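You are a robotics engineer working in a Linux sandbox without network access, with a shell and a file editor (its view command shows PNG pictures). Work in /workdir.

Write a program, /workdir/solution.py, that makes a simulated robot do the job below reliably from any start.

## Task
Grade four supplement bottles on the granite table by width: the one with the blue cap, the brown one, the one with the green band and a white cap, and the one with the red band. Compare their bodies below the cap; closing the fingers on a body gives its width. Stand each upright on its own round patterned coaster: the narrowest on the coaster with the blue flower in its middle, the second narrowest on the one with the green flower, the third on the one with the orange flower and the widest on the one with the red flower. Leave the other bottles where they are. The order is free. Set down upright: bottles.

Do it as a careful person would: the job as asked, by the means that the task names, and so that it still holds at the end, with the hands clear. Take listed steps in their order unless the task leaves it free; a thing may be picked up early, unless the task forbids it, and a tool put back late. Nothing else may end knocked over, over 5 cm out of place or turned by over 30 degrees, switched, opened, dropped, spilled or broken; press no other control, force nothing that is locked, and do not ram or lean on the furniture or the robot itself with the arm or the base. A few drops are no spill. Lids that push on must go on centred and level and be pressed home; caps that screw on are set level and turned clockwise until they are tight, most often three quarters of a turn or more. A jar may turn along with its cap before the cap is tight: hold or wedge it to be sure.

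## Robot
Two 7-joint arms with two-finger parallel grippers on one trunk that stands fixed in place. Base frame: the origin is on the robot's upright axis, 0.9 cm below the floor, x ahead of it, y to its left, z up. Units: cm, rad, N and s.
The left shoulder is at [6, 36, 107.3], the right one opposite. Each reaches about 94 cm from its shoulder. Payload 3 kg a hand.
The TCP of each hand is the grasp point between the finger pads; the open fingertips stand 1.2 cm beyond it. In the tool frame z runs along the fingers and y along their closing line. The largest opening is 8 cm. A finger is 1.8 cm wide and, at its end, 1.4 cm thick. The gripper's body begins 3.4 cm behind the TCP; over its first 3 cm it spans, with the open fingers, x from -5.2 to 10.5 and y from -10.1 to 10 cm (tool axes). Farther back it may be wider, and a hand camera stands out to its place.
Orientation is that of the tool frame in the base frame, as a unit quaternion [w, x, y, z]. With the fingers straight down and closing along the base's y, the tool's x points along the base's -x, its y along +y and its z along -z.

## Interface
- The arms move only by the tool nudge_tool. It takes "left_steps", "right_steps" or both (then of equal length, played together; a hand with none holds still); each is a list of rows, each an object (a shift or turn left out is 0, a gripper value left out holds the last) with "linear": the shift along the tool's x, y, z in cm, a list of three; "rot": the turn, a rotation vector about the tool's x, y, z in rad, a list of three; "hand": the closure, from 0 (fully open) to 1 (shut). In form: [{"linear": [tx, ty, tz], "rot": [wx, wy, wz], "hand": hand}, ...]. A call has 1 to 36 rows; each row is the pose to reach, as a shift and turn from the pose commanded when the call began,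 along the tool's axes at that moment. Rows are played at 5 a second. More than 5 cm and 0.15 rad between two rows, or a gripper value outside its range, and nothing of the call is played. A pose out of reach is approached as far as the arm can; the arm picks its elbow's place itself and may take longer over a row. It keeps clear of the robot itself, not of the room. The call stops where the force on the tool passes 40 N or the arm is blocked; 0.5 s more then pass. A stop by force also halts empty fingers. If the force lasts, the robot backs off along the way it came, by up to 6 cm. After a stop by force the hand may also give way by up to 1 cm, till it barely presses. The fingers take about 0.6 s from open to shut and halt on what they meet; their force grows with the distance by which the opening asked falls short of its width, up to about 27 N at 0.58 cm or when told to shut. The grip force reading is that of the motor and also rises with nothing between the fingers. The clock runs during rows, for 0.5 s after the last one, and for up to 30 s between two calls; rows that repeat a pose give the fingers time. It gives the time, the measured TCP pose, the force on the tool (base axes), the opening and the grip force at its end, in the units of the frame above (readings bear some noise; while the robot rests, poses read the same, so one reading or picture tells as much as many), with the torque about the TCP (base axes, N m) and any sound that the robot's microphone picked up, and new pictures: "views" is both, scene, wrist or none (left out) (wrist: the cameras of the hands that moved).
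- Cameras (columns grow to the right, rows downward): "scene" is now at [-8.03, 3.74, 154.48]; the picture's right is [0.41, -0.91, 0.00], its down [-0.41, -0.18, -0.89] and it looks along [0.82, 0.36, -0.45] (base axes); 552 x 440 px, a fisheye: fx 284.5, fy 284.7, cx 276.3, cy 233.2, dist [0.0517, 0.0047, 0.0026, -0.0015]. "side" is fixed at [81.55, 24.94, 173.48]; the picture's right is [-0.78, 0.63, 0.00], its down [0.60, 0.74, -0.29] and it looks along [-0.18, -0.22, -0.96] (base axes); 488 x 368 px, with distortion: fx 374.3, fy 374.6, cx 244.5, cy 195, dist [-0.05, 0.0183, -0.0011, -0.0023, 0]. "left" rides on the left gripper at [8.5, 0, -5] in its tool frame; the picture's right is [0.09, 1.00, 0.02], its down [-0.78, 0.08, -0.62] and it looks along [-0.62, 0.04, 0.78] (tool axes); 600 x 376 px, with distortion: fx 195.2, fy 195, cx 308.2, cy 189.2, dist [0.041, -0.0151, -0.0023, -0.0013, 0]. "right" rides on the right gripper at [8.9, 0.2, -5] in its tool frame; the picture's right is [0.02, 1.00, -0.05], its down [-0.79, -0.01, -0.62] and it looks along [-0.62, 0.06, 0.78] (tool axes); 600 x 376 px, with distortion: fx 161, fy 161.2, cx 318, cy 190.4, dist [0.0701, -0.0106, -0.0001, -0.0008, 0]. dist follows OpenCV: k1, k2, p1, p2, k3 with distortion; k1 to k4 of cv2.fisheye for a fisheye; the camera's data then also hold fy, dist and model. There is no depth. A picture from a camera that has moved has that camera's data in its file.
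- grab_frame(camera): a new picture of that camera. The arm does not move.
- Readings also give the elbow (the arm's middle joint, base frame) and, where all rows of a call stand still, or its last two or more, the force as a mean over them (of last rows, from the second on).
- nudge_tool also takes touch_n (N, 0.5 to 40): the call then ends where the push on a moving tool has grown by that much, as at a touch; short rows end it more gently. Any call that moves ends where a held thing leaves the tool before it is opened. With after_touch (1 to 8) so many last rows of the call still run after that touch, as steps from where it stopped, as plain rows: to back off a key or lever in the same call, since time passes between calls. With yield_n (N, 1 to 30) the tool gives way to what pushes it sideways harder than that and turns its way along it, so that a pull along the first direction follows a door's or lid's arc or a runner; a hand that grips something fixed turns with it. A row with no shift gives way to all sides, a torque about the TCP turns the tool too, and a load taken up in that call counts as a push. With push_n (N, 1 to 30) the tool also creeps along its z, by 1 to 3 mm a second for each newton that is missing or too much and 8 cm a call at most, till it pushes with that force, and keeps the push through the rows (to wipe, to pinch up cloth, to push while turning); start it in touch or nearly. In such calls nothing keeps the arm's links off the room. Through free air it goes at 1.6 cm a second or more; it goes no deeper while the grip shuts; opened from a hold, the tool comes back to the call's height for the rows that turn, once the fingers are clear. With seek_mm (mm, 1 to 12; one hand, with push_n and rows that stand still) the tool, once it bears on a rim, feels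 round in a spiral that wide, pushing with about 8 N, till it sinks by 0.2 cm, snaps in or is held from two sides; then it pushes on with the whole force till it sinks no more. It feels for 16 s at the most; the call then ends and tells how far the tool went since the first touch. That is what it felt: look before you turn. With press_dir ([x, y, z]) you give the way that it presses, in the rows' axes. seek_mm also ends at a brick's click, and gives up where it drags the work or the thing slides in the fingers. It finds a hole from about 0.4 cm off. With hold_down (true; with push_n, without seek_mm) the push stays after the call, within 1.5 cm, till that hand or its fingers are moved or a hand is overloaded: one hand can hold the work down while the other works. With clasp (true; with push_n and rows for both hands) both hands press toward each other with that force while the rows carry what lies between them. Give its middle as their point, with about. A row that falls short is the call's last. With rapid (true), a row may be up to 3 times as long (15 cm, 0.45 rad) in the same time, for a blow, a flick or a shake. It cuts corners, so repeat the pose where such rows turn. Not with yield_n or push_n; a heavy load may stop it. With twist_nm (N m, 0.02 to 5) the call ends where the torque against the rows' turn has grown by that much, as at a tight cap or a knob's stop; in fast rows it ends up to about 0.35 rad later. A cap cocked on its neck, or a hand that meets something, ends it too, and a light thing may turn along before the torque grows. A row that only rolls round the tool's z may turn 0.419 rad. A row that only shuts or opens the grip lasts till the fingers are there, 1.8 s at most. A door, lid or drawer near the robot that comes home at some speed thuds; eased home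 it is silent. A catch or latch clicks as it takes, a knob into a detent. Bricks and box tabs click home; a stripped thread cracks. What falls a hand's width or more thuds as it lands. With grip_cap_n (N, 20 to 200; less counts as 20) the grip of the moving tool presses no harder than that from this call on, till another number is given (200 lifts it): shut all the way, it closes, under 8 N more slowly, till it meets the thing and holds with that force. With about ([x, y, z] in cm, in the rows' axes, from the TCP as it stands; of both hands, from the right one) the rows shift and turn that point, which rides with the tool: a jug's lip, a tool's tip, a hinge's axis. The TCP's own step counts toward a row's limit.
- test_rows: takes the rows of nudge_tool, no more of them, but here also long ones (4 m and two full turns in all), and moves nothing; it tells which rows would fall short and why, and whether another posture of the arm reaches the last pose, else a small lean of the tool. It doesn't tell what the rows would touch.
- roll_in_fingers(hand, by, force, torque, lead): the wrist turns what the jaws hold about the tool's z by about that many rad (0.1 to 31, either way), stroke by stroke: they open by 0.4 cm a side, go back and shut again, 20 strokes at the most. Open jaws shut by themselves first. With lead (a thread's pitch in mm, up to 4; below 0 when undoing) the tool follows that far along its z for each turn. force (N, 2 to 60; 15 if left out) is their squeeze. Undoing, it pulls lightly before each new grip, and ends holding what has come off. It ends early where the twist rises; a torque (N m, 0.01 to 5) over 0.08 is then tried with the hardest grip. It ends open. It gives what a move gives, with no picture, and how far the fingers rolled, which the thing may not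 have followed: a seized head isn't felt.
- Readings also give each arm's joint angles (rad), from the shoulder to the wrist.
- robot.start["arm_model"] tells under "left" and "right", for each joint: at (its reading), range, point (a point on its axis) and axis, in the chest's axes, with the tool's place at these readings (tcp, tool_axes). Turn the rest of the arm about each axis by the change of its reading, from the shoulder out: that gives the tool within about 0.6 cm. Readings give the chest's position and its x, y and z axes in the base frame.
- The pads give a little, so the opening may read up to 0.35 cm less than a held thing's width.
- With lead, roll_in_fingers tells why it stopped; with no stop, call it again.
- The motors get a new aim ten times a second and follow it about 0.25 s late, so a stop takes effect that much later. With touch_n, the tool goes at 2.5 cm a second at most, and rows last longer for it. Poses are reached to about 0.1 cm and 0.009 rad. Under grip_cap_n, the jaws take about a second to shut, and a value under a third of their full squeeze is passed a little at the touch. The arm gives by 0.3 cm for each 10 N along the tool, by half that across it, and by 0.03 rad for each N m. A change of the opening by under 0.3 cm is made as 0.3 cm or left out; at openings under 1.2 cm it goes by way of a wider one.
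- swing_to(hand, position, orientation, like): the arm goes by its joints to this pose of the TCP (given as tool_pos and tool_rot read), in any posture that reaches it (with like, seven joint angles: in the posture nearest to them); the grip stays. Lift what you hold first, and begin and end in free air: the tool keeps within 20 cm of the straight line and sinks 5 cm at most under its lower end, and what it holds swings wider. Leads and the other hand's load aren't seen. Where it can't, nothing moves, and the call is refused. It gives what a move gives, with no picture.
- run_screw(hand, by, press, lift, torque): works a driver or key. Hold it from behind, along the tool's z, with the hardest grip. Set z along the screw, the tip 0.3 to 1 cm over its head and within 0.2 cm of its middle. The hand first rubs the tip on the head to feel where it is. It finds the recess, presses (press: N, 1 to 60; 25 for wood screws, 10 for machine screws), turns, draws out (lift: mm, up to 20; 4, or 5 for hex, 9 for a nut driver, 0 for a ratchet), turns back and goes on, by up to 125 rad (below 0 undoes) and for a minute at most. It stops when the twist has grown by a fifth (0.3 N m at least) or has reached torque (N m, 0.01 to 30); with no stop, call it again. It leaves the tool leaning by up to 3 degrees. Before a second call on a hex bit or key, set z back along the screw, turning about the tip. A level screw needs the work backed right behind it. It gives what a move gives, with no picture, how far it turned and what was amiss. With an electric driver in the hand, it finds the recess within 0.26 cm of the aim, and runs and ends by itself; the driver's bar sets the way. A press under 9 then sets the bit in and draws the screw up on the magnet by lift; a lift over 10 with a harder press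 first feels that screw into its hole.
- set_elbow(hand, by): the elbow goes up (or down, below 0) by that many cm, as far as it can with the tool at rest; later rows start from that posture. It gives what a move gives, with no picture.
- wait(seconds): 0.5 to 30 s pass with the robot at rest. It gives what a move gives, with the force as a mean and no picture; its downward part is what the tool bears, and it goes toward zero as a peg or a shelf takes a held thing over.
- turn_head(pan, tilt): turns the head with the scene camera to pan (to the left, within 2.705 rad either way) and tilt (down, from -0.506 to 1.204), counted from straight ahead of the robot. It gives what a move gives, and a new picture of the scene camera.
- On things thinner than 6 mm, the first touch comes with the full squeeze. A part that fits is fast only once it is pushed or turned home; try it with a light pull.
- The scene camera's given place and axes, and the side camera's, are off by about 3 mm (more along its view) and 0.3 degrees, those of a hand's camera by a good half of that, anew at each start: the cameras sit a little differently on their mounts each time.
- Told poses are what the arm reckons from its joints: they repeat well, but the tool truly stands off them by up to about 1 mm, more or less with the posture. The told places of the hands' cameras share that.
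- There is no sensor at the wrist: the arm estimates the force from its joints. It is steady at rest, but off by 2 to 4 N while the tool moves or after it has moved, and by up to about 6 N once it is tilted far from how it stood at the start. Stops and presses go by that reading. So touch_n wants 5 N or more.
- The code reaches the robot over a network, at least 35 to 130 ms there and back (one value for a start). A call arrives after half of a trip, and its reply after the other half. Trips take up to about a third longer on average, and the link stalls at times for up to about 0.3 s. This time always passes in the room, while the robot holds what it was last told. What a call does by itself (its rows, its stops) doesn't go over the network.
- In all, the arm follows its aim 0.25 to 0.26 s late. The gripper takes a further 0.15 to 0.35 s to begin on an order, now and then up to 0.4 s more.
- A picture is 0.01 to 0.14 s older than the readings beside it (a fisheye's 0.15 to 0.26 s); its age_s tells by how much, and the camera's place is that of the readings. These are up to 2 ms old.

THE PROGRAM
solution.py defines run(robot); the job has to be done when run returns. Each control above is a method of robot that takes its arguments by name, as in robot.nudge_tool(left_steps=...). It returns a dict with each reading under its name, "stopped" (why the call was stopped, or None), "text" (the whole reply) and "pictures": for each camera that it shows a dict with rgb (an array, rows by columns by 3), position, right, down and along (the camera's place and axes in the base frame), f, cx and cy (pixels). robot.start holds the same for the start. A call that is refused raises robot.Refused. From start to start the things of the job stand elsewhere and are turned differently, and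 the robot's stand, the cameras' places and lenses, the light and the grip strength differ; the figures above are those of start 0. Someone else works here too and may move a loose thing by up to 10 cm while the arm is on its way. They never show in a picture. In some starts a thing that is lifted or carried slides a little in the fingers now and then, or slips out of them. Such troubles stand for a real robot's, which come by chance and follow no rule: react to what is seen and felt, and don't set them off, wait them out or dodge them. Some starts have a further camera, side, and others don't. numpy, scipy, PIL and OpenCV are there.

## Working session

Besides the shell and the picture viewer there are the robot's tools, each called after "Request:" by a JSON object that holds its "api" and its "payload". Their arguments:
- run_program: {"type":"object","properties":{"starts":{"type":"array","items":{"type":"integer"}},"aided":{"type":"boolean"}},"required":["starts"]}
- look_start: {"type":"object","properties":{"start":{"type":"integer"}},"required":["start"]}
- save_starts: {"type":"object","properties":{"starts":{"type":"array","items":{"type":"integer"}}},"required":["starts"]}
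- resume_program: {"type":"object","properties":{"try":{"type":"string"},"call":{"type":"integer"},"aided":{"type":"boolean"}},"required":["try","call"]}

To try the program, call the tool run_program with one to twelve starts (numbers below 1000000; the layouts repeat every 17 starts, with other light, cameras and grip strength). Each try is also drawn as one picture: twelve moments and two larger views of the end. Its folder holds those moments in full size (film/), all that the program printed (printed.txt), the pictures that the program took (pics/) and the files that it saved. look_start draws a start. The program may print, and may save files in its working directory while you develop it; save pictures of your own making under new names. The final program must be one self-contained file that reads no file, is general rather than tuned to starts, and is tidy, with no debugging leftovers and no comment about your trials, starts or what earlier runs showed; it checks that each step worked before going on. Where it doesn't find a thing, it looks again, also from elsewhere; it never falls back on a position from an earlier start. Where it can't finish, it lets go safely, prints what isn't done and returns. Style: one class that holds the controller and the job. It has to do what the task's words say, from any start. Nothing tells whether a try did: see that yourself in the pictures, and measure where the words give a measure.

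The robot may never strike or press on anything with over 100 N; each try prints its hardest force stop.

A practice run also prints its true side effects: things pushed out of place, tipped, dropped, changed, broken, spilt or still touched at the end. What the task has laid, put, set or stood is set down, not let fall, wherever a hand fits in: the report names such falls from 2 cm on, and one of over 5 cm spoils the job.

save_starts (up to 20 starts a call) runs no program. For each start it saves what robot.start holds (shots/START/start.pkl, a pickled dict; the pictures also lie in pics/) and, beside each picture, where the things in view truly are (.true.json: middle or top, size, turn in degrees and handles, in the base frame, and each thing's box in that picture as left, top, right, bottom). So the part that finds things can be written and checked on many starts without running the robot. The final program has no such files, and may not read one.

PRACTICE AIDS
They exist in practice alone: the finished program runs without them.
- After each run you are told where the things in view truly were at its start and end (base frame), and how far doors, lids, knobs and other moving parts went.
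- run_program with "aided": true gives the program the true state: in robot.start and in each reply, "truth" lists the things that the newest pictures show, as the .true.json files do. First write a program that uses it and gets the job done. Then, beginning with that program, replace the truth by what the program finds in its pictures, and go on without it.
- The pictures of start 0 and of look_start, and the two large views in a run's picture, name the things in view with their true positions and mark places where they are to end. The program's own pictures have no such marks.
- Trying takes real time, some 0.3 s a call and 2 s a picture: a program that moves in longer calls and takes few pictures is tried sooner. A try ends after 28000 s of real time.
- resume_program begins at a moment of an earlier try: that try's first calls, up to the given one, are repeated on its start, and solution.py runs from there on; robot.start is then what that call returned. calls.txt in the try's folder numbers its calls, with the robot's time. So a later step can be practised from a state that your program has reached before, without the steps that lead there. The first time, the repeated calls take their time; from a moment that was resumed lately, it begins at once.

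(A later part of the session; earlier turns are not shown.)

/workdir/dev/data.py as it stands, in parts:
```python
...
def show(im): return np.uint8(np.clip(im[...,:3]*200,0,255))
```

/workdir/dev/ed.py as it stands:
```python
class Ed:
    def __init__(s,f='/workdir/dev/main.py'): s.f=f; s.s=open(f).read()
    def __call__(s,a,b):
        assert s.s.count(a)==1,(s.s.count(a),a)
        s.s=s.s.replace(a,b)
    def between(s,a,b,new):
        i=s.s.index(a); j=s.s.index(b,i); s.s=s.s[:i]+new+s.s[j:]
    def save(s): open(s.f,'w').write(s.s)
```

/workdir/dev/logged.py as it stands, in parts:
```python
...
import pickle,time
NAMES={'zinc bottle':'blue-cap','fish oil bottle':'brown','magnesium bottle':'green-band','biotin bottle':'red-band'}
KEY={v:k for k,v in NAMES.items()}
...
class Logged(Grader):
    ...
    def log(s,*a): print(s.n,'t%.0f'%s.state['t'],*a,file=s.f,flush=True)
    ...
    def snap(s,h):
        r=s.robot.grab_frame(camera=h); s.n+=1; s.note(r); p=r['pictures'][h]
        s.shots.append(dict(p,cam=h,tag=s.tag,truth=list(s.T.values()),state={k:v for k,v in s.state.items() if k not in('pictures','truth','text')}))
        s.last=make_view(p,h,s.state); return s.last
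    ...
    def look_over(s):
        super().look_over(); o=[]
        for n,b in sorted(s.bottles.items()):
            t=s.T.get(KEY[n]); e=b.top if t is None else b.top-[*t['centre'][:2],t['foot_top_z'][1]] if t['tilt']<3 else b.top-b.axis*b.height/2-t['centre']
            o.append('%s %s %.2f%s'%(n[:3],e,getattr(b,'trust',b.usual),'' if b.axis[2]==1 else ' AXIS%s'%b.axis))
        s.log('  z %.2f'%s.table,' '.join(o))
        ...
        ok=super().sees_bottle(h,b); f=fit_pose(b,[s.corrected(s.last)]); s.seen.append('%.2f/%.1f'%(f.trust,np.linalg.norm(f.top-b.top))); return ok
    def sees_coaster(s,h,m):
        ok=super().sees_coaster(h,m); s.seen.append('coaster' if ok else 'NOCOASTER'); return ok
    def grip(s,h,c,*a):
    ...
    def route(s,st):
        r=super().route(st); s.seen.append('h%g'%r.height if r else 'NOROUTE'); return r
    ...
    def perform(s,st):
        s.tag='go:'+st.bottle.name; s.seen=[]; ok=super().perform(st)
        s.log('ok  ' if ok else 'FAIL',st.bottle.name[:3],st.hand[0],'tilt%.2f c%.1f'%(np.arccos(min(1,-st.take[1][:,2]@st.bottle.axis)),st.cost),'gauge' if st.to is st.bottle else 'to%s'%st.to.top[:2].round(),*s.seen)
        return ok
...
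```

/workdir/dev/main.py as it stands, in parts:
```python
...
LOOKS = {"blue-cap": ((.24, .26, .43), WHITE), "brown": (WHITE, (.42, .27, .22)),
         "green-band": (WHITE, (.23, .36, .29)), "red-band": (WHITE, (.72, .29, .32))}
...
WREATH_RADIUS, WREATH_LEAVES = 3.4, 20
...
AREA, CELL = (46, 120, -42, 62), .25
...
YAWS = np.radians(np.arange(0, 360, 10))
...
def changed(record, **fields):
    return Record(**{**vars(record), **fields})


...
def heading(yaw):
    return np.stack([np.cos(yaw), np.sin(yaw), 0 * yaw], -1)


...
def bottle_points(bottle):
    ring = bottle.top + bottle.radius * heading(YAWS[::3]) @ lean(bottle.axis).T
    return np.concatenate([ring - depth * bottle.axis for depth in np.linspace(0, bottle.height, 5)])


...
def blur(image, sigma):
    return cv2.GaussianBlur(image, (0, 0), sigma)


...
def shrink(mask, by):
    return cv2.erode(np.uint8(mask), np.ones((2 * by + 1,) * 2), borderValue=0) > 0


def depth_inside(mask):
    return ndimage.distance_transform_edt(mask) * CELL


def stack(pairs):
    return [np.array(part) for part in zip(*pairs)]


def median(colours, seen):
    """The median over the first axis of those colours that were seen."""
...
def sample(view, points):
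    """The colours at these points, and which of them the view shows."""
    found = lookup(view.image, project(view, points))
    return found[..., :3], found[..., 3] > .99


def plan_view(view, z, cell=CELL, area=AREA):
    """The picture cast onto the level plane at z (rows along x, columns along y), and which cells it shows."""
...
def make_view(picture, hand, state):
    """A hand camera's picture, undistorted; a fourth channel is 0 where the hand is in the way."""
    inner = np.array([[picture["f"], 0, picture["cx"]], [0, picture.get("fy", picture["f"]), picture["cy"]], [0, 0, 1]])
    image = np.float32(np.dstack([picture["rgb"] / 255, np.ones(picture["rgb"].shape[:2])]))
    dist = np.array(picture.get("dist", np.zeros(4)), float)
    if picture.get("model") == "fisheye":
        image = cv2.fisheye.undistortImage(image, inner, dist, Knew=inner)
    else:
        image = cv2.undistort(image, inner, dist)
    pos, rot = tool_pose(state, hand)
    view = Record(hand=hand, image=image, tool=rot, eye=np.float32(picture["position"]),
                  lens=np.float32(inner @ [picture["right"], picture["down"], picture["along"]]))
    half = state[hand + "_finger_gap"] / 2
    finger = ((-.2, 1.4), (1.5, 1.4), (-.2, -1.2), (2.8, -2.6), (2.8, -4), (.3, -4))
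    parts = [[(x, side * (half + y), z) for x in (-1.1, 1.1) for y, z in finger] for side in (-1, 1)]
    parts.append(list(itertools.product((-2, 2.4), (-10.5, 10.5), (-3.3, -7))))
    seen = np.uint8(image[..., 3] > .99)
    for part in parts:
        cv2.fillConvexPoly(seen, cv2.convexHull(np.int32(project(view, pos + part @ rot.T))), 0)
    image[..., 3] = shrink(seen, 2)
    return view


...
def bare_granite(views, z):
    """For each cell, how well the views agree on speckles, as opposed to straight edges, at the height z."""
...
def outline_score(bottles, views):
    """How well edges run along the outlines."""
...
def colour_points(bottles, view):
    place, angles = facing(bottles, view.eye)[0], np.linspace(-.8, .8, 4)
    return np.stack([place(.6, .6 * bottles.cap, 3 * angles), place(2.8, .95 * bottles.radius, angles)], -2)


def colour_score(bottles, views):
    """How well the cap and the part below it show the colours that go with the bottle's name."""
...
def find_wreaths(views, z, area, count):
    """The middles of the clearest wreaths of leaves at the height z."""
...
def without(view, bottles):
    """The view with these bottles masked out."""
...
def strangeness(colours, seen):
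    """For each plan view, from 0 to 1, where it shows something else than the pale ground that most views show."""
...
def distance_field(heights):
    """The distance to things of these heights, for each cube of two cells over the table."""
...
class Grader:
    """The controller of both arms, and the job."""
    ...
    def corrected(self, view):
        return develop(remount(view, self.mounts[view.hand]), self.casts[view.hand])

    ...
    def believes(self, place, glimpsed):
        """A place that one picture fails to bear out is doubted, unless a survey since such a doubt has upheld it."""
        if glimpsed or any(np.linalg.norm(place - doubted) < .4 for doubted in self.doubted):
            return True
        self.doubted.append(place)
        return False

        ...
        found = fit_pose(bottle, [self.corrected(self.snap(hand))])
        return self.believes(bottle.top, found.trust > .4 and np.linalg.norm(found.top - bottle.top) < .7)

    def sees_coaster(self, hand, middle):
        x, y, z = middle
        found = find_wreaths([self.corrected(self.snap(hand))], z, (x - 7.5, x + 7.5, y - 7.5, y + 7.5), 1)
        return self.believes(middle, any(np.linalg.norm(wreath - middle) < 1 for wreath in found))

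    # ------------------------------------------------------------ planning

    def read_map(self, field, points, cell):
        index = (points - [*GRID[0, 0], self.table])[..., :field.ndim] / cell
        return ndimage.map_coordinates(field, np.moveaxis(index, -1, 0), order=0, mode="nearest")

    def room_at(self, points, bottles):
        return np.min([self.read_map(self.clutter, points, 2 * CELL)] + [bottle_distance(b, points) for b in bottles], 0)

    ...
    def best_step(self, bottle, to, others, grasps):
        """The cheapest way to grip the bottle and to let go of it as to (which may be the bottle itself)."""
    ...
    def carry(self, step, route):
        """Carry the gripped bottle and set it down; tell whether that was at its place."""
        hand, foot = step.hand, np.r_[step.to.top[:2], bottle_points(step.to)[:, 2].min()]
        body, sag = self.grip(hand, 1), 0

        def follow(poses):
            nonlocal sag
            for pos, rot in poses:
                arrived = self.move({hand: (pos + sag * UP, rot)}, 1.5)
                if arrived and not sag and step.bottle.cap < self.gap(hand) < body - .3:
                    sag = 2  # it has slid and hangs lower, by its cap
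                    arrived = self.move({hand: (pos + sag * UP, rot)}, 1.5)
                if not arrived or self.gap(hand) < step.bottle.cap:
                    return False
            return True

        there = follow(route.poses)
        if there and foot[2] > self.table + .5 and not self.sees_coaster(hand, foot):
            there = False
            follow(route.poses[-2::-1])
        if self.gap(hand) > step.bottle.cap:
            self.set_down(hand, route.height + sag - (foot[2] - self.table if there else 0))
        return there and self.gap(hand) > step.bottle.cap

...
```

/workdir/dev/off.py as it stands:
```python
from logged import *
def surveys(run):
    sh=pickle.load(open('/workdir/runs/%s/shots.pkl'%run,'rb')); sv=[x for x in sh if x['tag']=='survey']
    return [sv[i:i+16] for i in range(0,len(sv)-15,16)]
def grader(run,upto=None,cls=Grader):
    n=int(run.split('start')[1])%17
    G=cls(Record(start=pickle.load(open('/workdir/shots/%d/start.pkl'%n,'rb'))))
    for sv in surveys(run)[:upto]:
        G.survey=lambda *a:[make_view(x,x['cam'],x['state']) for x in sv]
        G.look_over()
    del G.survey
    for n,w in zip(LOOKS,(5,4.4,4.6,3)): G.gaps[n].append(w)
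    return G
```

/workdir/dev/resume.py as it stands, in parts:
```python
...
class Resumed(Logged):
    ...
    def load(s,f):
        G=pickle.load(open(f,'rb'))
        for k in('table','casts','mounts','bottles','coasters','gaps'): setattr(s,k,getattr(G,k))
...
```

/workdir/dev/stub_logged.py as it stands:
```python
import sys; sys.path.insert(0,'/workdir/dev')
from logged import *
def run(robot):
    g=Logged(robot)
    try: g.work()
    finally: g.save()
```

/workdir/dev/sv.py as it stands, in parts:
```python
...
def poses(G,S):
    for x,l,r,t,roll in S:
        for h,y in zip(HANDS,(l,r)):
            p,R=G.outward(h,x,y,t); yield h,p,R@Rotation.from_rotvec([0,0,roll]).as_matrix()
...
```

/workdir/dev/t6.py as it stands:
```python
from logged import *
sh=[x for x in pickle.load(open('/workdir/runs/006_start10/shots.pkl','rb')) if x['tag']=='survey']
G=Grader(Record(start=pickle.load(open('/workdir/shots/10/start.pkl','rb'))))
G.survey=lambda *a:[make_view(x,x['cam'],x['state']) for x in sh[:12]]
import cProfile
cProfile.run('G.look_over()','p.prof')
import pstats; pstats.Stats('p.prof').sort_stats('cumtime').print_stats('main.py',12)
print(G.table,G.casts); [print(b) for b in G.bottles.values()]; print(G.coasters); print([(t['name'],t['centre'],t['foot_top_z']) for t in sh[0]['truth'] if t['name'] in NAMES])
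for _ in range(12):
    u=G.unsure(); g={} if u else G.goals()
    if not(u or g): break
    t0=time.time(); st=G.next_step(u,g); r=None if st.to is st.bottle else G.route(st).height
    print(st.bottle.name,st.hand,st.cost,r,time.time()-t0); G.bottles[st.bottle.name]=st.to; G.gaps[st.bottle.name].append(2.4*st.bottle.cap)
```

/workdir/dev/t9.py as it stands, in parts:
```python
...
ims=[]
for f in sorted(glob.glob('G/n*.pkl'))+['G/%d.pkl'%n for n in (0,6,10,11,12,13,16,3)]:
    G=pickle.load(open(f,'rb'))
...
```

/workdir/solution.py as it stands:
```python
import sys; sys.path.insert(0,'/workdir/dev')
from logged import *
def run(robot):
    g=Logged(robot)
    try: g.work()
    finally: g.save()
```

View /tmp/a.png

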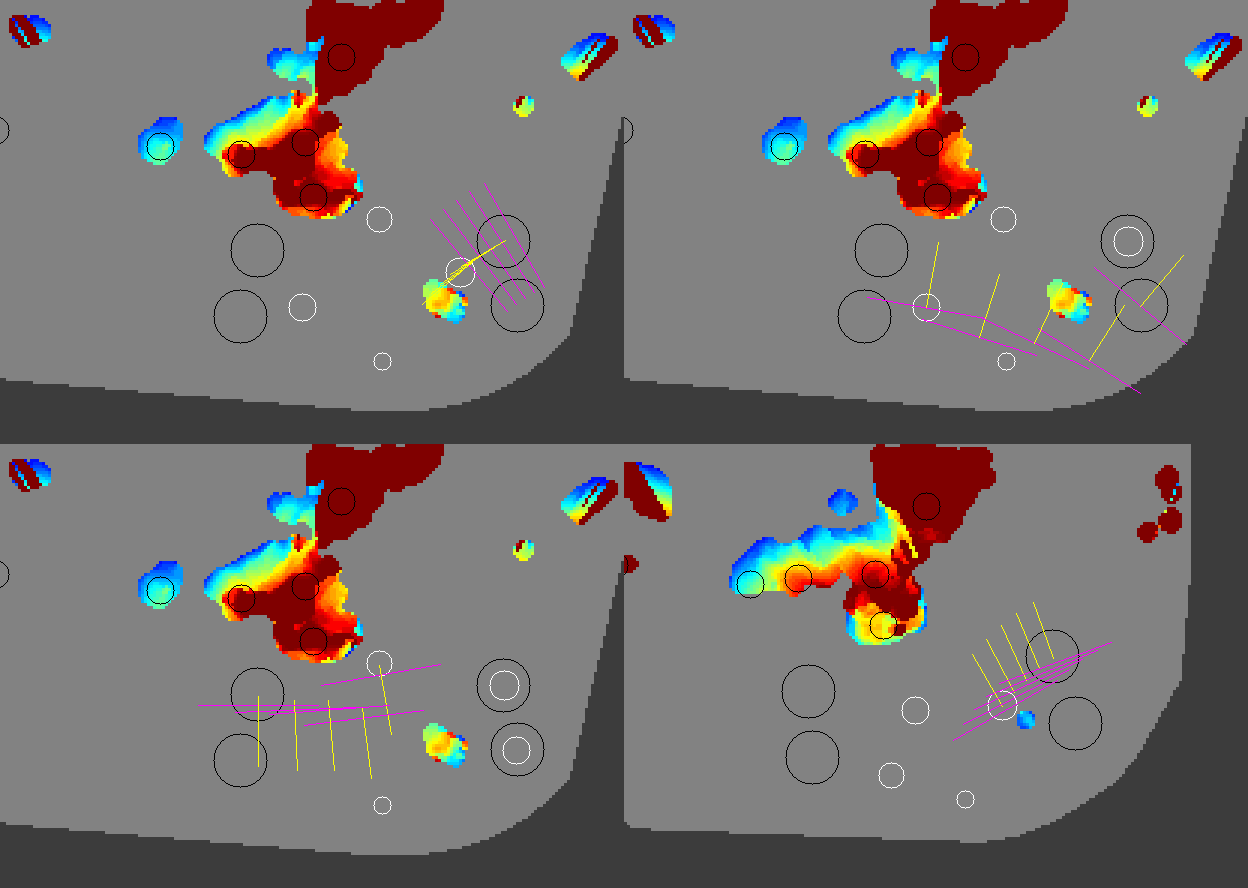

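```bash
cd /workdir/dev; cat > t14.py <<'E'
from off import *
def views_of(run,k,G): return [G.corrected(make_view(x,x['cam'],x['state'])) for x in surveys(run)[k]]
if __name__=='__main__':
    G=pickle.load(open('G/n112b.pkl','rb')); V=views_of('011_start112',1,G)
    coaster = np.min([np.linalg.norm(GRID - m[:2], axis=-1) for m in G.coasters.values()], 0)
    col,seen=stack(plan_view(without(v,G.bottles.values()),G.table) for v in V); seen&=(G.top_depth>0)&(coaster>5.5)
    S=list(strangeness(col,seen)); ims=[]
    for k in (2,4,5,7,8,9,10,11,12,15):
        c,s,m=col[k],S[k],seen[k]
        ims+= [np.uint8(np.clip(c*220*m[...,None],0,255))[::-1,::-1],np.uint8(np.dstack([s*255,s*255,s*255+~m*100]))[::-1,::-1]]
    cv2.imwrite('/tmp/a.png',np.vstack([np.hstack(ims[i:i+4]) for i in range(0,len(ims),4)])[...,::-1])
    print([v.eye.round() for v in V])
E
python t14.py
```

```text
[array([ 52.,  41., 111.], dtype=float32), array([ 52., -24., 111.], dtype=float32), array([ 52.,  28., 111.], dtype=float32), array([ 53., -12., 111.], dtype=float32), array([ 70.,  45., 110.], dtype=float32), array([ 72., -23., 110.], dtype=float32), array([ 74.,  43., 113.], dtype=float32), array([ 74.,   8., 113.], dtype=float32), array([ 89.,  42., 114.], dtype=float32), array([ 89.,   6., 114.], dtype=float32), array([ 89.,  16., 114.], dtype=float32), array([ 89., -21., 114.], dtype=float32), array([ 79.,  16., 113.], dtype=float32), array([ 79., -20., 113.], dtype=float32), array([ 69.,  26., 113.], dtype=float32), array([ 68.,  -7., 113.], dtype=float32)]
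```

View /tmp/a.png

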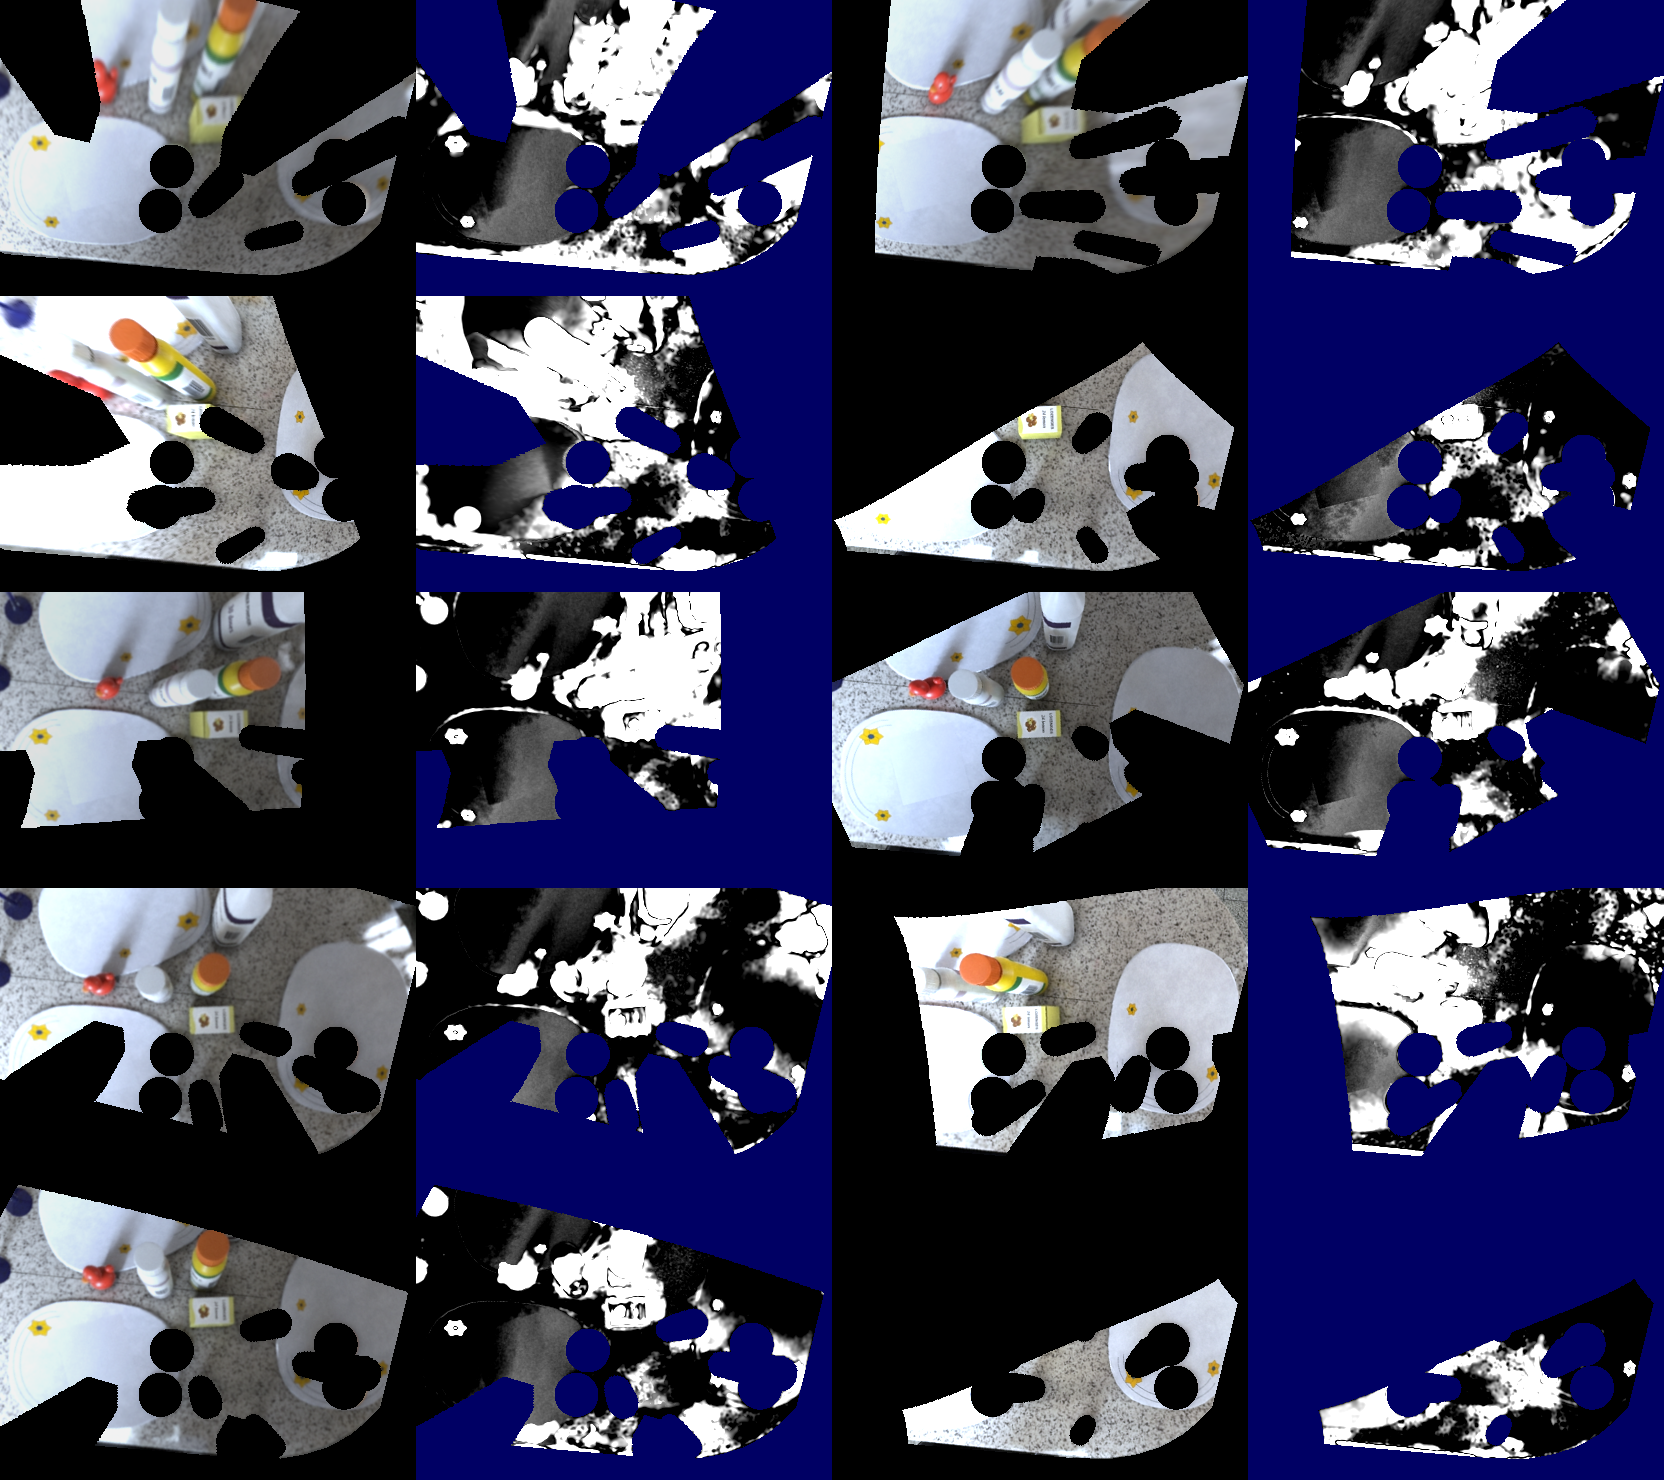

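```bash
cd /workdir/dev; mkdir -p pc; cat > mkpc.py <<'E'
from off import *
import glob,os
def hook(views,table,bottles,ground,empty):
    col,seen=stack(plan_view(without(v,bottles),table) for v in views)
    pickle.dump(dict(col=np.float16(col),seen=seen,eyes=[v.eye for v in views],peak=[v.image[...,:3].max() for v in views],table=table,ground=ground,empty=empty,truth=cur[1],bottles=list(bottles),granite=np.float16(bare_granite(views,table))),open('pc/%s.pkl'%cur[0],'wb'))
    return np.zeros(ground.shape)
main.clutter_heights=hook
for d in sorted(sum([glob.glob('/workdir/runs/%s_start*'%r) for r in sys.argv[2:]],[]))[int(sys.argv[1])::2]:
    run=os.path.basename(d); n=int(d.split('start')[1]); S=surveys(run)
    G=Grader(Record(start=pickle.load(open('/workdir/shots/%d/start.pkl'%(n%17),'rb'))))
    for k,sv in enumerate(S[:2]):
        cur=('%d_%d'%(n,k),S[-1][-1]['truth'])
        G.survey=lambda *a:[make_view(x,x['cam'],x['state']) for x in sv]
        G.look_over()
E
export OMP_NUM_THREADS=1 OPENBLAS_NUM_THREADS=1; python mkpc.py 0 007 009 011 & python mkpc.py 1 007 009 011; wait; ls pc | wc -l; python -c "
import pickle
for t in pickle.load(open('pc/112_1.pkl','rb'))['truth']: print({k:v for k,v in t.items() if k not in('box','boxes')})" | grep -v coaster | cut -c1-260
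```

```text
32
{'name': 'biotin bottle', 'centre': [67.3, 21.9, 81.0], 'size': [3.2, 3.2, 8.0], 'yaw': -114.0, 'tilt': 0, 'foot_top_z': [77.0, 85.0]}
{'name': 'fish oil bottle', 'centre': [78.3, 18.9, 81.7], 'size': [4.6, 4.6, 9.5], 'yaw': 86.0, 'tilt': 0, 'foot_top_z': [77.0, 86.5]}
{'name': 'magnesium bottle', 'centre': [69.0, -24.2, 81.7], 'size': [4.8, 4.8, 9.4], 'yaw': 124.0, 'tilt': 0, 'foot_top_z': [77.0, 86.4]}
{'name': 'zinc bottle', 'centre': [79.8, -21.9, 82.6], 'size': [5.2, 5.2, 11.2], 'yaw': 144.0, 'tilt': 0, 'foot_top_z': [77.0, 88.2]}
{'name': 'toy duck', 'centre': [95.5, 35.3, 79.1], 'size': [6.2, 5.0, 6.3], 'yaw': 124.0, 'tilt': 0, 'foot_top_z': [75.9, 82.2]}
{'name': 'calcium bottle', 'centre': [94.2, 21.7, 82.2], 'size': [6.2, 6.2, 12.5], 'yaw': -174.0, 'tilt': 0, 'foot_top_z': [75.9, 88.4]}
{'name': 'lozenge box', 'centre': [87.1, 9.7, 78.2], 'size': [5.8, 9.5, 4.6], 'yaw': -178.0, 'tilt': 0, 'foot_top_z': [75.9, 80.5]}
{'name': 'vitamin c bottle', 'centre': [96.2, 11.0, 82.2], 'size': [6.6, 6.6, 12.5], 'yaw': -157.0, 'tilt': 0, 'foot_top_z': [75.9, 88.4]}
{'name': 'blue goblet', 'centre': [98.3, 62.8, 86.3], 'size': [8.1, 8.1, 20.8], 'yaw': 132.0, 'tilt': 0, 'foot_top_z': [75.9, 96.7]}
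{'name': 'fiber powder bottle', 'centre': [110.4, 5.0, 85.4], 'size': [10.8, 7.6, 19.0], 'yaw': -177.0, 'tilt': 0, 'foot_top_z': [75.9, 94.9]}
```

```bash
cd /workdir/dev; cat > cl.py <<'E'
from off import *
import glob,os
def truemap(D):
    H=np.zeros(GRID.shape[:2])
    for t in D['truth']:
        if t['name'] in NAMES or 'coaster' in t['name']: continue
        d=GRID-t['centre'][:2]; a=np.radians(t['yaw']); u=d@[np.cos(a),np.sin(a)]; v=d@[-np.sin(a),np.cos(a)]
        h=t['foot_top_z'][1]-D['table']; s=t['size']
        if t['tilt']>10: m=np.hypot(u,v)<2.3
        elif 'box' in t['name']: m=(abs(u)<s[0]/2)&(abs(v)<s[1]/2)
        else: m=np.hypot(u/s[0],v/s[1])<(.15 if 'duck' in t['name'] else .36)
        H[m]=h
    return H
def carve(D,S,seen,level=.68):
    votes=[np.float32(np.dstack(p)) for p in zip(S,seen)]; table=D['table']
    evidence, best, heights = np.zeros((3, *seen.shape[1:]))
    for height in np.arange(1, 22, .5):
        total = 0
        for eye, vote in zip(D['eyes'], votes):
            share = height / (eye[2] - table); i, j = share * (eye[:2] - GRID[0, 0]) / CELL
            total = total + cv2.warpAffine(vote, np.array([[1 - share, 0, j], [0, 1 - share, i]]), GRID.shape[1::-1])
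        evidence = evidence + blur((total[..., 0] - level * total[..., 1]) / (total[..., 1] + 1), 1.5) + .01
        heights[evidence > best], best = height, np.maximum(best, evidence)
    cores = depth_inside(depth_inside((best < .6) | D['empty']) < .8) > 2.1
    return heights * (depth_inside(~cores) < 1.6)
def evaluate(fn,names=None,pic=None):
    rows=[];ims=[]
    for f in sorted(glob.glob('pc/*.pkl')):
        n=os.path.basename(f)[:-4]
        if names and n not in names: continue
        D=pickle.load(open(f,'rb')); D['col']=np.float32(D['col']); h=fn(D); T=truemap(D)
        near=(GRID[...,0]<100)&(GRID[...,1]<50)&(GRID[...,1]>-32)
        ph=((h>0)&(depth_inside(T==0)>6)&near).sum()/16
        box=[t for t in D['truth'] if 'box' in t['name']][0]; mb=(np.linalg.norm(GRID-box['centre'][:2],axis=-1)<6)&(T>0)&(abs(T-(box['foot_top_z'][1]-D['table']))<.01)
        F=distance_field(h); m=((T>0)&near)[::2,::2]; under=np.take_along_axis(F,np.int32(T[::2,::2]*2)[...,None],2)[...,0][m].max()
        rows.append((ph,(h-T)[mb].mean(),under)); print('%s %d/%.0f/%.1f'%(n,*rows[-1]),end='  ')
        im=cv2.applyColorMap(np.uint8(np.clip(h*14,0,255)),cv2.COLORMAP_JET); im[h==0]=60; im[(h==0)&D['ground']]=130; im[(T>0)&~shrink(T>0,1)]=0
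        im=im[::-1,::-1].copy(); cv2.putText(im,n,(5,280),0,.8,(255,255,255),2); ims.append(cv2.resize(im,None,fx=.6,fy=.6,interpolation=cv2.INTER_AREA))
    print('\nMEAN phantom/boxover/under',np.mean(rows,0),'MAX',np.max(rows,0))
    if pic:
        ims+=[ims[0]*0]*(-len(ims)%6); cv2.imwrite(pic,np.vstack([np.hstack(ims[i:i+6]) for i in range(0,len(ims),6)]))
def old(D):
    seen=D['seen']&D['ground']; return carve(D,list(strangeness(D['col'],seen)),seen)
def gains(col,seen):
    light=np.log(col[:,::4,::4]+.02); s=seen[:,::4,::4]; off=np.zeros((len(col),1,1,3),np.float32)
    for _ in range(6):
        g=median(light-off,s); off=np.float32([np.median((l-g)[m],0) for l,m in zip(light,s)])[:,None,None]
    return col*np.exp(-off)
def new(D,sat=True,**k):
    seen=D['seen']&D['ground']; col=D['col']
    if sat: seen&=col.min(-1)<.97*np.array(D['peak'])[:,None,None]
    return carve(D,list(strangeness(gains(col,seen),seen)),seen,**k)
if __name__=='__main__': evaluate(eval(sys.argv[1]),pic=sys.argv[2] if len(sys.argv)>2 else None)
E
export OMP_NUM_THREADS=1 OPENBLAS_NUM_THREADS=1; python cl.py old > /tmp/o1 & python cl.py new /tmp/a.png; wait; cat /tmp/o1
```

```text
102_0 0/6/0.8  102_1 0/6/0.9  103_0 0/4/0.0  103_1 0/4/0.0  104_0 0/2/1.0  104_1 0/2/1.0  105_0 0/6/46.7  105_1 0/7/46.6  106_0 0/5/2.0  106_1 0/5/2.0  107_0 4/5/43.6  107_1 4/5/43.7  108_0 0/4/52.7  108_1 0/3/52.7  109_0 0/12/53.6  109_1 0/12/53.8  110_0 0/3/48.0  110_1 0/3/48.0  111_0 0/8/50.6  111_1 0/8/50.7  112_0 0/7/0.2  112_1 0/7/0.2  114_0 0/3/42.1  114_1 0/3/42.1  115_0 0/6/0.4  115_1 0/6/0.2  116_0 0/4/0.8  116_1 0/4/0.7  11_0 2/2/0.0  11_1 2/2/0.0  15_0 0/4/47.9  15_1 0/4/47.8  
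MEAN phantom/boxover/under [ 0.45  5.1  24.41] MAX [ 4.56 12.12 53.77]
102_0 0/7/0.8  102_1 0/7/0.9  103_0 0/4/0.0  103_1 0/4/0.0  104_0 0/2/1.6  104_1 0/2/0.7  105_0 0/7/46.7  105_1 0/8/46.7  106_0 0/5/2.0  106_1 0/5/2.0  107_0 5/6/43.6  107_1 4/6/43.7  108_0 0/5/52.7  108_1 0/5/52.7  109_0 0/12/53.8  109_1 0/12/53.8  110_0 0/3/48.0  110_1 0/3/48.0  111_0 0/8/50.6  111_1 0/8/50.7  112_0 55/14/0.6  112_1 37/13/0.7  114_0 0/4/42.1  114_1 0/4/42.1  115_0 0/6/0.4  115_1 0/7/0.2  116_0 8/9/0.8  116_1 0/7/0.8  11_0 4/2/0.0  11_1 4/3/0.0  15_0 0/4/47.9  15_1 0/4/47.8  
MEAN phantom/boxover/under [ 3.76  6.18 24.45] MAX [55.75 13.72 53.77]
```

```bash
cd /workdir/dev; python -c "
import pickle
print([(t['name'],t['centre'],t['size']) for t in pickle.load(open('pc/105_1.pkl','rb'))['truth'] if 'coaster' not in t['name']])"
```

```text
[('biotin bottle', [69.2, 33.9, 80.4], [3.2, 3.2, 8.0]), ('fish oil bottle', [81.4, 31.9, 81.2], [4.6, 4.6, 9.5]), ('magnesium bottle', [74.2, -15.6, 81.1], [4.8, 4.8, 9.4]), ('zinc bottle', [86.7, -11.4, 82.0], [5.2, 5.2, 11.2]), ('toy duck', [95.6, 43.7, 78.6], [6.1, 4.9, 6.5]), ('lozenge box', [91.7, 20.6, 77.6], [5.3, 8.7, 4.4]), ('calcium bottle', [97.8, 32.6, 81.6], [6.2, 6.2, 12.5]), ('vitamin c bottle', [99.1, 19.4, 81.6], [6.6, 6.6, 12.5]), ('fiber powder bottle', [109.5, 12.6, 84.8], [10.8, 7.6, 19.0]), ('leather chair', [53.6, 50.7, 41.1], [51.7, 59.8, 83.5])]
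```

View /tmp/a.png

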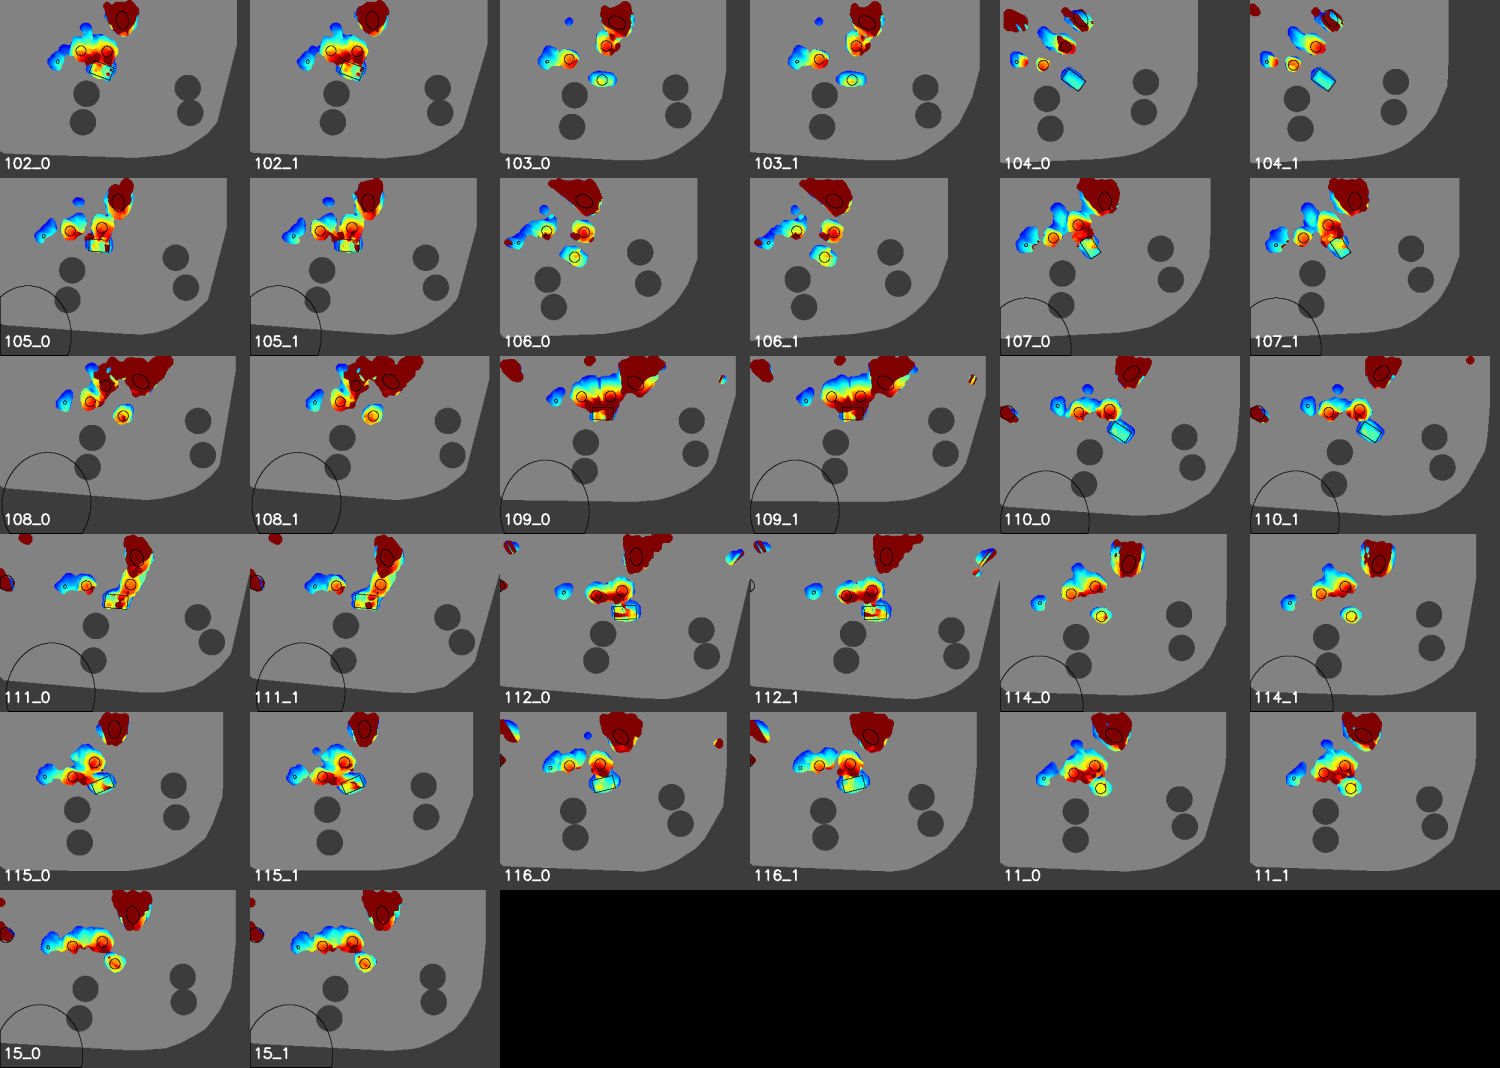

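```bash
cd /workdir/dev; sed -i "s/or 'coaster' in t\['name'\]: continue/or 'coaster' in t['name'] or 'chair' in t['name']: continue/" cl.py; export OMP_NUM_THREADS=1 OPENBLAS_NUM_THREADS=1; (python cl.py "lambda D:new(D,level=.75)" > /tmp/o1; python cl.py "lambda D:new(D,level=.8)" >> /tmp/o1) & python cl.py "lambda D:new(D,sat=False)" | tail -1;  python cl.py new | tail -1; wait; cat /tmp/o1
```

```text
MEAN phantom/boxover/under [0.45 5.16 0.43] MAX [ 4.56 12.12  2.02]
MEAN phantom/boxover/under [0.45 5.1  0.42] MAX [ 4.56 12.12  2.02]
102_0 0/4/1.0  102_1 0/4/1.2  103_0 0/4/0.0  103_1 0/4/0.0  104_0 0/1/1.0  104_1 0/2/1.0  105_0 0/3/0.5  105_1 0/3/0.0  106_0 0/4/2.2  106_1 0/5/2.1  107_0 1/3/0.5  107_1 0/3/0.5  108_0 0/3/0.0  108_1 0/3/0.0  109_0 0/8/0.0  109_1 0/8/0.2  110_0 0/2/0.4  110_1 0/2/0.4  111_0 0/5/0.9  111_1 0/4/0.9  112_0 0/4/0.2  112_1 0/4/0.4  114_0 0/2/0.4  114_1 0/2/0.2  115_0 0/3/0.4  115_1 0/4/0.4  116_0 0/2/0.9  116_1 0/3/0.9  11_0 0/2/0.2  11_1 0/2/0.2  15_0 0/3/0.2  15_1 0/3/0.2  
MEAN phantom/boxover/under [0.06 3.33 0.55] MAX [1.81 7.7  2.24]
102_0 0/3/1.2  102_1 0/3/1.3  103_0 0/3/0.0  103_1 0/3/0.0  104_0 0/1/1.0  104_1 0/1/2.0  105_0 0/2/0.6  105_1 0/3/0.2  106_0 0/4/2.2  106_1 0/4/2.2  107_0 0/2/0.5  107_1 0/2/0.8  108_0 0/2/0.0  108_1 0/2/0.0  109_0 0/5/0.0  109_1 0/5/0.2  110_0 0/2/0.5  110_1 0/2/0.5  111_0 0/2/1.2  111_1 0/2/1.2  112_0 0/3/1.1  112_1 0/3/1.5  114_0 0/2/0.6  114_1 0/2/0.5  115_0 0/3/0.5  115_1 0/3/0.5  116_0 0/2/1.0  116_1 0/2/1.0  11_0 0/1/0.2  11_1 0/1/0.2  15_0 0/2/0.2  15_1 0/2/0.4  
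MEAN phantom/boxover/under [0.   2.51 0.74] MAX [0.   5.28 2.25]
```

```bash
cd /workdir/dev; python - <<'E'
from ed import Ed
r=Ed()
r('''def strangeness(colours, seen):
    """For each plan view, from 0 to 1, where it shows something else than the pale ground that most views show."""
    tones = np.log(colours + .1)
''','''def exposures(colours, seen):
    """For each plan view and colour channel, how much brighter it is than most of the views."""
    light, seen = np.log(colours[:, ::4, ::4] + .02).reshape(len(seen), -1, 3), seen[:, ::4, ::4].reshape(len(seen), -1)
    excess = 0
    for _ in range(6):
        excess = median((light - median(light - excess, seen)).swapaxes(0, 1), seen.T)[:, None]
    return np.exp(excess[:, None])


def strangeness(colours, seen):
    """For each plan view, from 0 to 1, where it shows something else than the pale ground that most views show."""
    tones = np.log(colours / exposures(colours, seen) + .1)
''')
r("total[..., 0] - .68 * total[..., 1]","total[..., 0] - .74 * total[..., 1]")
r.save()
E
cat > t15.py <<'E'
from off import *
import glob,os
for f in sorted(glob.glob('G/n*.pkl')):
    if 'b.pkl' in f: continue
    G=pickle.load(open(f,'rb')); n=f[3:-4]; run=os.path.basename([d for d in glob.glob('/workdir/runs/0*_start'+n) if d[14:17] in('007','009','011')][0])
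    V=[G.corrected(make_view(x,x['cam'],x['state'])) for x in surveys(run)[0]]; o=[]
    for k in LOOKS:
        b=G.bottles[k]; c,s=stack(sample(v,colour_points(b,v)) for v in V); i=0 if k=='blue-cap' else 1
        o.append('%.2f*%.2f %s'%(outline_score(b,V),colour_score(b,V),np.median(c[:,:,i][s[:,:,i]],0)))
    print(n,*o)
    o=[]
    for x in pickle.load(open('/workdir/runs/%s/shots.pkl'%run,'rb')):
        h=x['cam']
        if x['tag'].startswith('carry') and x['state'][h+'_finger_gap']<7:
            b=G.bottles[x['tag'][6:]]; t=[t for t in x['truth'] if NAMES.get(t['name'])==b.name][0]; m=min(G.coasters.values(),key=lambda m:np.linalg.norm(m-t['centre']))
            v=G.corrected(make_view(x,h,x['state'])); load=changed(b,top=np.r_[m[:2],t['foot_top_z'][1]])
            o.append('%.2f'%sample(without(v,[load]),m+WREATH_RADIUS*heading(YAWS))[1].mean())
    print('      vis',*o)
E
python t15.py
```

```text
102 0.32*0.77 [0.23 0.25 0.41] 0.26*0.73 [0.38 0.27 0.21] 0.31*0.58 [0.33 0.45 0.44] 0.23*0.49 [0.57 0.28 0.25]
      vis 0.44 0.47 0.58 0.69
103 0.38*0.75 [0.22 0.26 0.45] 0.30*0.63 [0.39 0.26 0.23] 0.33*0.62 [0.3  0.42 0.36] 0.28*0.54 [0.57 0.25 0.25]
      vis 0.47 0.53 0.58 0.69
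104 0.37*0.78 [0.28 0.31 0.51] 0.31*0.63 [0.46 0.31 0.25] 0.28*0.59 [0.34 0.49 0.49] 0.29*0.60 [0.78 0.34 0.33]
      vis 0.42 0.72 0.69 0.56
105 0.37*0.76 [0.22 0.25 0.42] 0.30*0.67 [0.4  0.28 0.23] 0.29*0.63 [0.28 0.39 0.35] 0.33*0.52 [0.91 0.42 0.49]
      vis 0.42 0.50 0.58 0.50
106 0.34*0.71 [0.24 0.27 0.43] 0.28*0.65 [0.38 0.25 0.22] 0.26*0.62 [0.23 0.34 0.33] 0.26*0.56 [0.57 0.25 0.27]
      vis 0.69 0.56 0.00 0.56
107 0.35*0.76 [0.24 0.26 0.41] 0.32*0.65 [0.37 0.27 0.23] 0.30*0.69 [0.24 0.34 0.31] 0.27*0.54 [0.63 0.27 0.29]
      vis 0.56 0.33 0.56 0.72
108 0.34*0.74 [0.23 0.25 0.42] 0.34*0.64 [0.43 0.3  0.25] 0.31*0.70 [0.25 0.35 0.33] 0.26*0.48 [0.65 0.34 0.34]
      vis 0.22 0.56 0.67 0.50
109 0.38*0.74 [0.21 0.24 0.41] 0.35*0.65 [0.44 0.3  0.24] 0.32*0.66 [0.24 0.37 0.34] 0.29*0.56 [0.61 0.29 0.26]
      vis 0.69 0.56 0.28 0.00 0.64 0.58
11 0.33*0.75 [0.22 0.24 0.42] 0.27*0.67 [0.34 0.24 0.21] 0.31*0.60 [0.28 0.4  0.4 ] 0.27*0.53 [0.66 0.29 0.3 ]
      vis 0.53 0.69 0.58 0.39
110 0.35*0.72 [0.23 0.25 0.45] 0.26*0.68 [0.39 0.26 0.22] 0.25*0.63 [0.25 0.36 0.35] 0.27*0.45 [0.75 0.35 0.44]
      vis 0.69 0.44 0.56
111 0.36*0.75 [0.27 0.29 0.5 ] 0.32*0.68 [0.44 0.31 0.24] 0.33*0.59 [0.33 0.49 0.48] 0.32*0.50 [0.84 0.39 0.39]
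      vis 0.44 0.58 0.53 0.69
112 0.36*0.69 [0.22 0.25 0.41] 0.29*0.56 [0.36 0.26 0.22] 0.28*0.60 [0.24 0.34 0.36] 0.24*0.50 [0.52 0.28 0.29]
      vis 0.44 0.72 1.00 0.69
114 0.37*0.73 [0.22 0.23 0.39] 0.30*0.58 [0.41 0.29 0.23] 0.29*0.68 [0.27 0.38 0.36] 0.29*0.53 [0.62 0.34 0.32]
      vis 0.47 0.56 0.67 0.56
115 0.34*0.75 [0.24 0.27 0.44] 0.31*0.65 [0.38 0.27 0.21] 0.30*0.70 [0.23 0.36 0.31] 0.27*0.50 [0.64 0.28 0.28]
      vis 0.58 0.69 0.42 0.56
116 0.39*0.63 [0.19 0.22 0.36] 0.30*0.57 [0.4  0.3  0.27] 0.35*0.62 [0.28 0.38 0.31] 0.28*0.54 [0.55 0.23 0.25]
      vis 0.50 0.53 0.58 0.69
15 0.35*0.75 [0.26 0.27 0.44] 0.29*0.62 [0.42 0.3  0.25] 0.31*0.57 [0.35 0.49 0.51] 0.28*0.58 [0.77 0.36 0.35]
      vis 0.47 0.47 0.69 0.58
```

```bash
cd /workdir/dev; python - <<'E'
from ed import Ed
r=Ed()
r.between('    def sees_coaster(self, hand, middle):','    # ------------------------------------------------------------ planning','''    def sees_coaster(self, hand, middle, load):
        """Whether the coaster is still under the load, as far as the load lets the camera tell."""
        view, (x, y, z) = self.corrected(self.snap(hand)), middle
        found = find_wreaths([view], z, (x - 7.5, x + 7.5, y - 7.5, y + 7.5), 1)
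        hidden = sample(without(view, [load]), middle + WREATH_RADIUS * heading(YAWS))[1].mean() < .4
        return self.believes(middle, np.linalg.norm(found[0] - middle) < 1 if found else hidden)

''')
r('''        there = follow(route.poses)
        if there and foot[2] > self.table + .5 and not self.sees_coaster(hand, foot):
''','''        there = follow(route.poses)
        load = changed(step.to, top=step.to.top + route.poses[-1][0] - step.put[0])
        if there and foot[2] > self.table + .5 and not self.sees_coaster(hand, foot, load):
''')
r.save()
r=Ed('logged.py')
r('''    def sees_coaster(s,h,m):
        ok=super().sees_coaster(h,m)''','''    def sees_coaster(s,*a):
        ok=super().sees_coaster(*a)''')
r.save()
E
cat > fixture.py <<'E'
from logged import *
class Fixture(Logged):
    """Development only: first lays two bottles on their sides, then does the job."""
    def grade(s):
        s.look_over(); rng=np.random.default_rng(int(s.table*1000)); n=0
        for name in ['green-band',*rng.permutation(['red-band','brown','blue-cap'])]:
            b=s.bottles[name]; oth=[x for x in s.bottles.values() if x is not b]
            for _ in range(40):
                ax=heading(np.array(rng.uniform(0,6.28))); mid=np.r_[b.top[:2],s.table+b.radius]+heading(np.array(rng.uniform(0,6.28)))*rng.uniform(0,10)
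                L=changed(b,top=mid+ax*b.height/2,axis=ax); P=bottle_points(L)
                if s.room_at(P,oth).min()>1 and s.read_map(s.top_depth,mid[None],CELL)[0]>7 and min(np.linalg.norm(P[:,:2]-c[:2],axis=1).min() for c in s.coasters.values())>5:
                    st=s.best_step(b,L,oth,s.grasps)
                    if st.cost<6:
                        b.axis=np.array([1e-5,0,1-1e-10]); s.log('LAY',name,mid,ax); s.perform(st); s.bottles[name]=L; n+=1; break
            if n==2: break
        s.gaps={k:[] for k in LOOKS}; s.doubted=[]
        super().grade()
E
sed 's/from logged/from fixture/; s/Logged/Fixture/' stub_logged.py > ../solution.py; python t6.py | tail -8 | cut -c1-100
```

```text
blue-cap right 0.10443645303699475 None 1.1428048610687256
green-band right 0.1497360230748841 None 1.1900722980499268
red-band right 0.27156720568200565 None 1.1336402893066406
brown right 0.7167715427072352 None 1.131775140762329
blue-cap right 0.09493618579195803 3.7 3.717495918273926
green-band right 0.4524041795463061 3.7 2.952143430709839
red-band left 0.18778883340887925 3.7 2.2921345233917236
brown left 1.6278873322844514 3.7 1.8990333080291748
```

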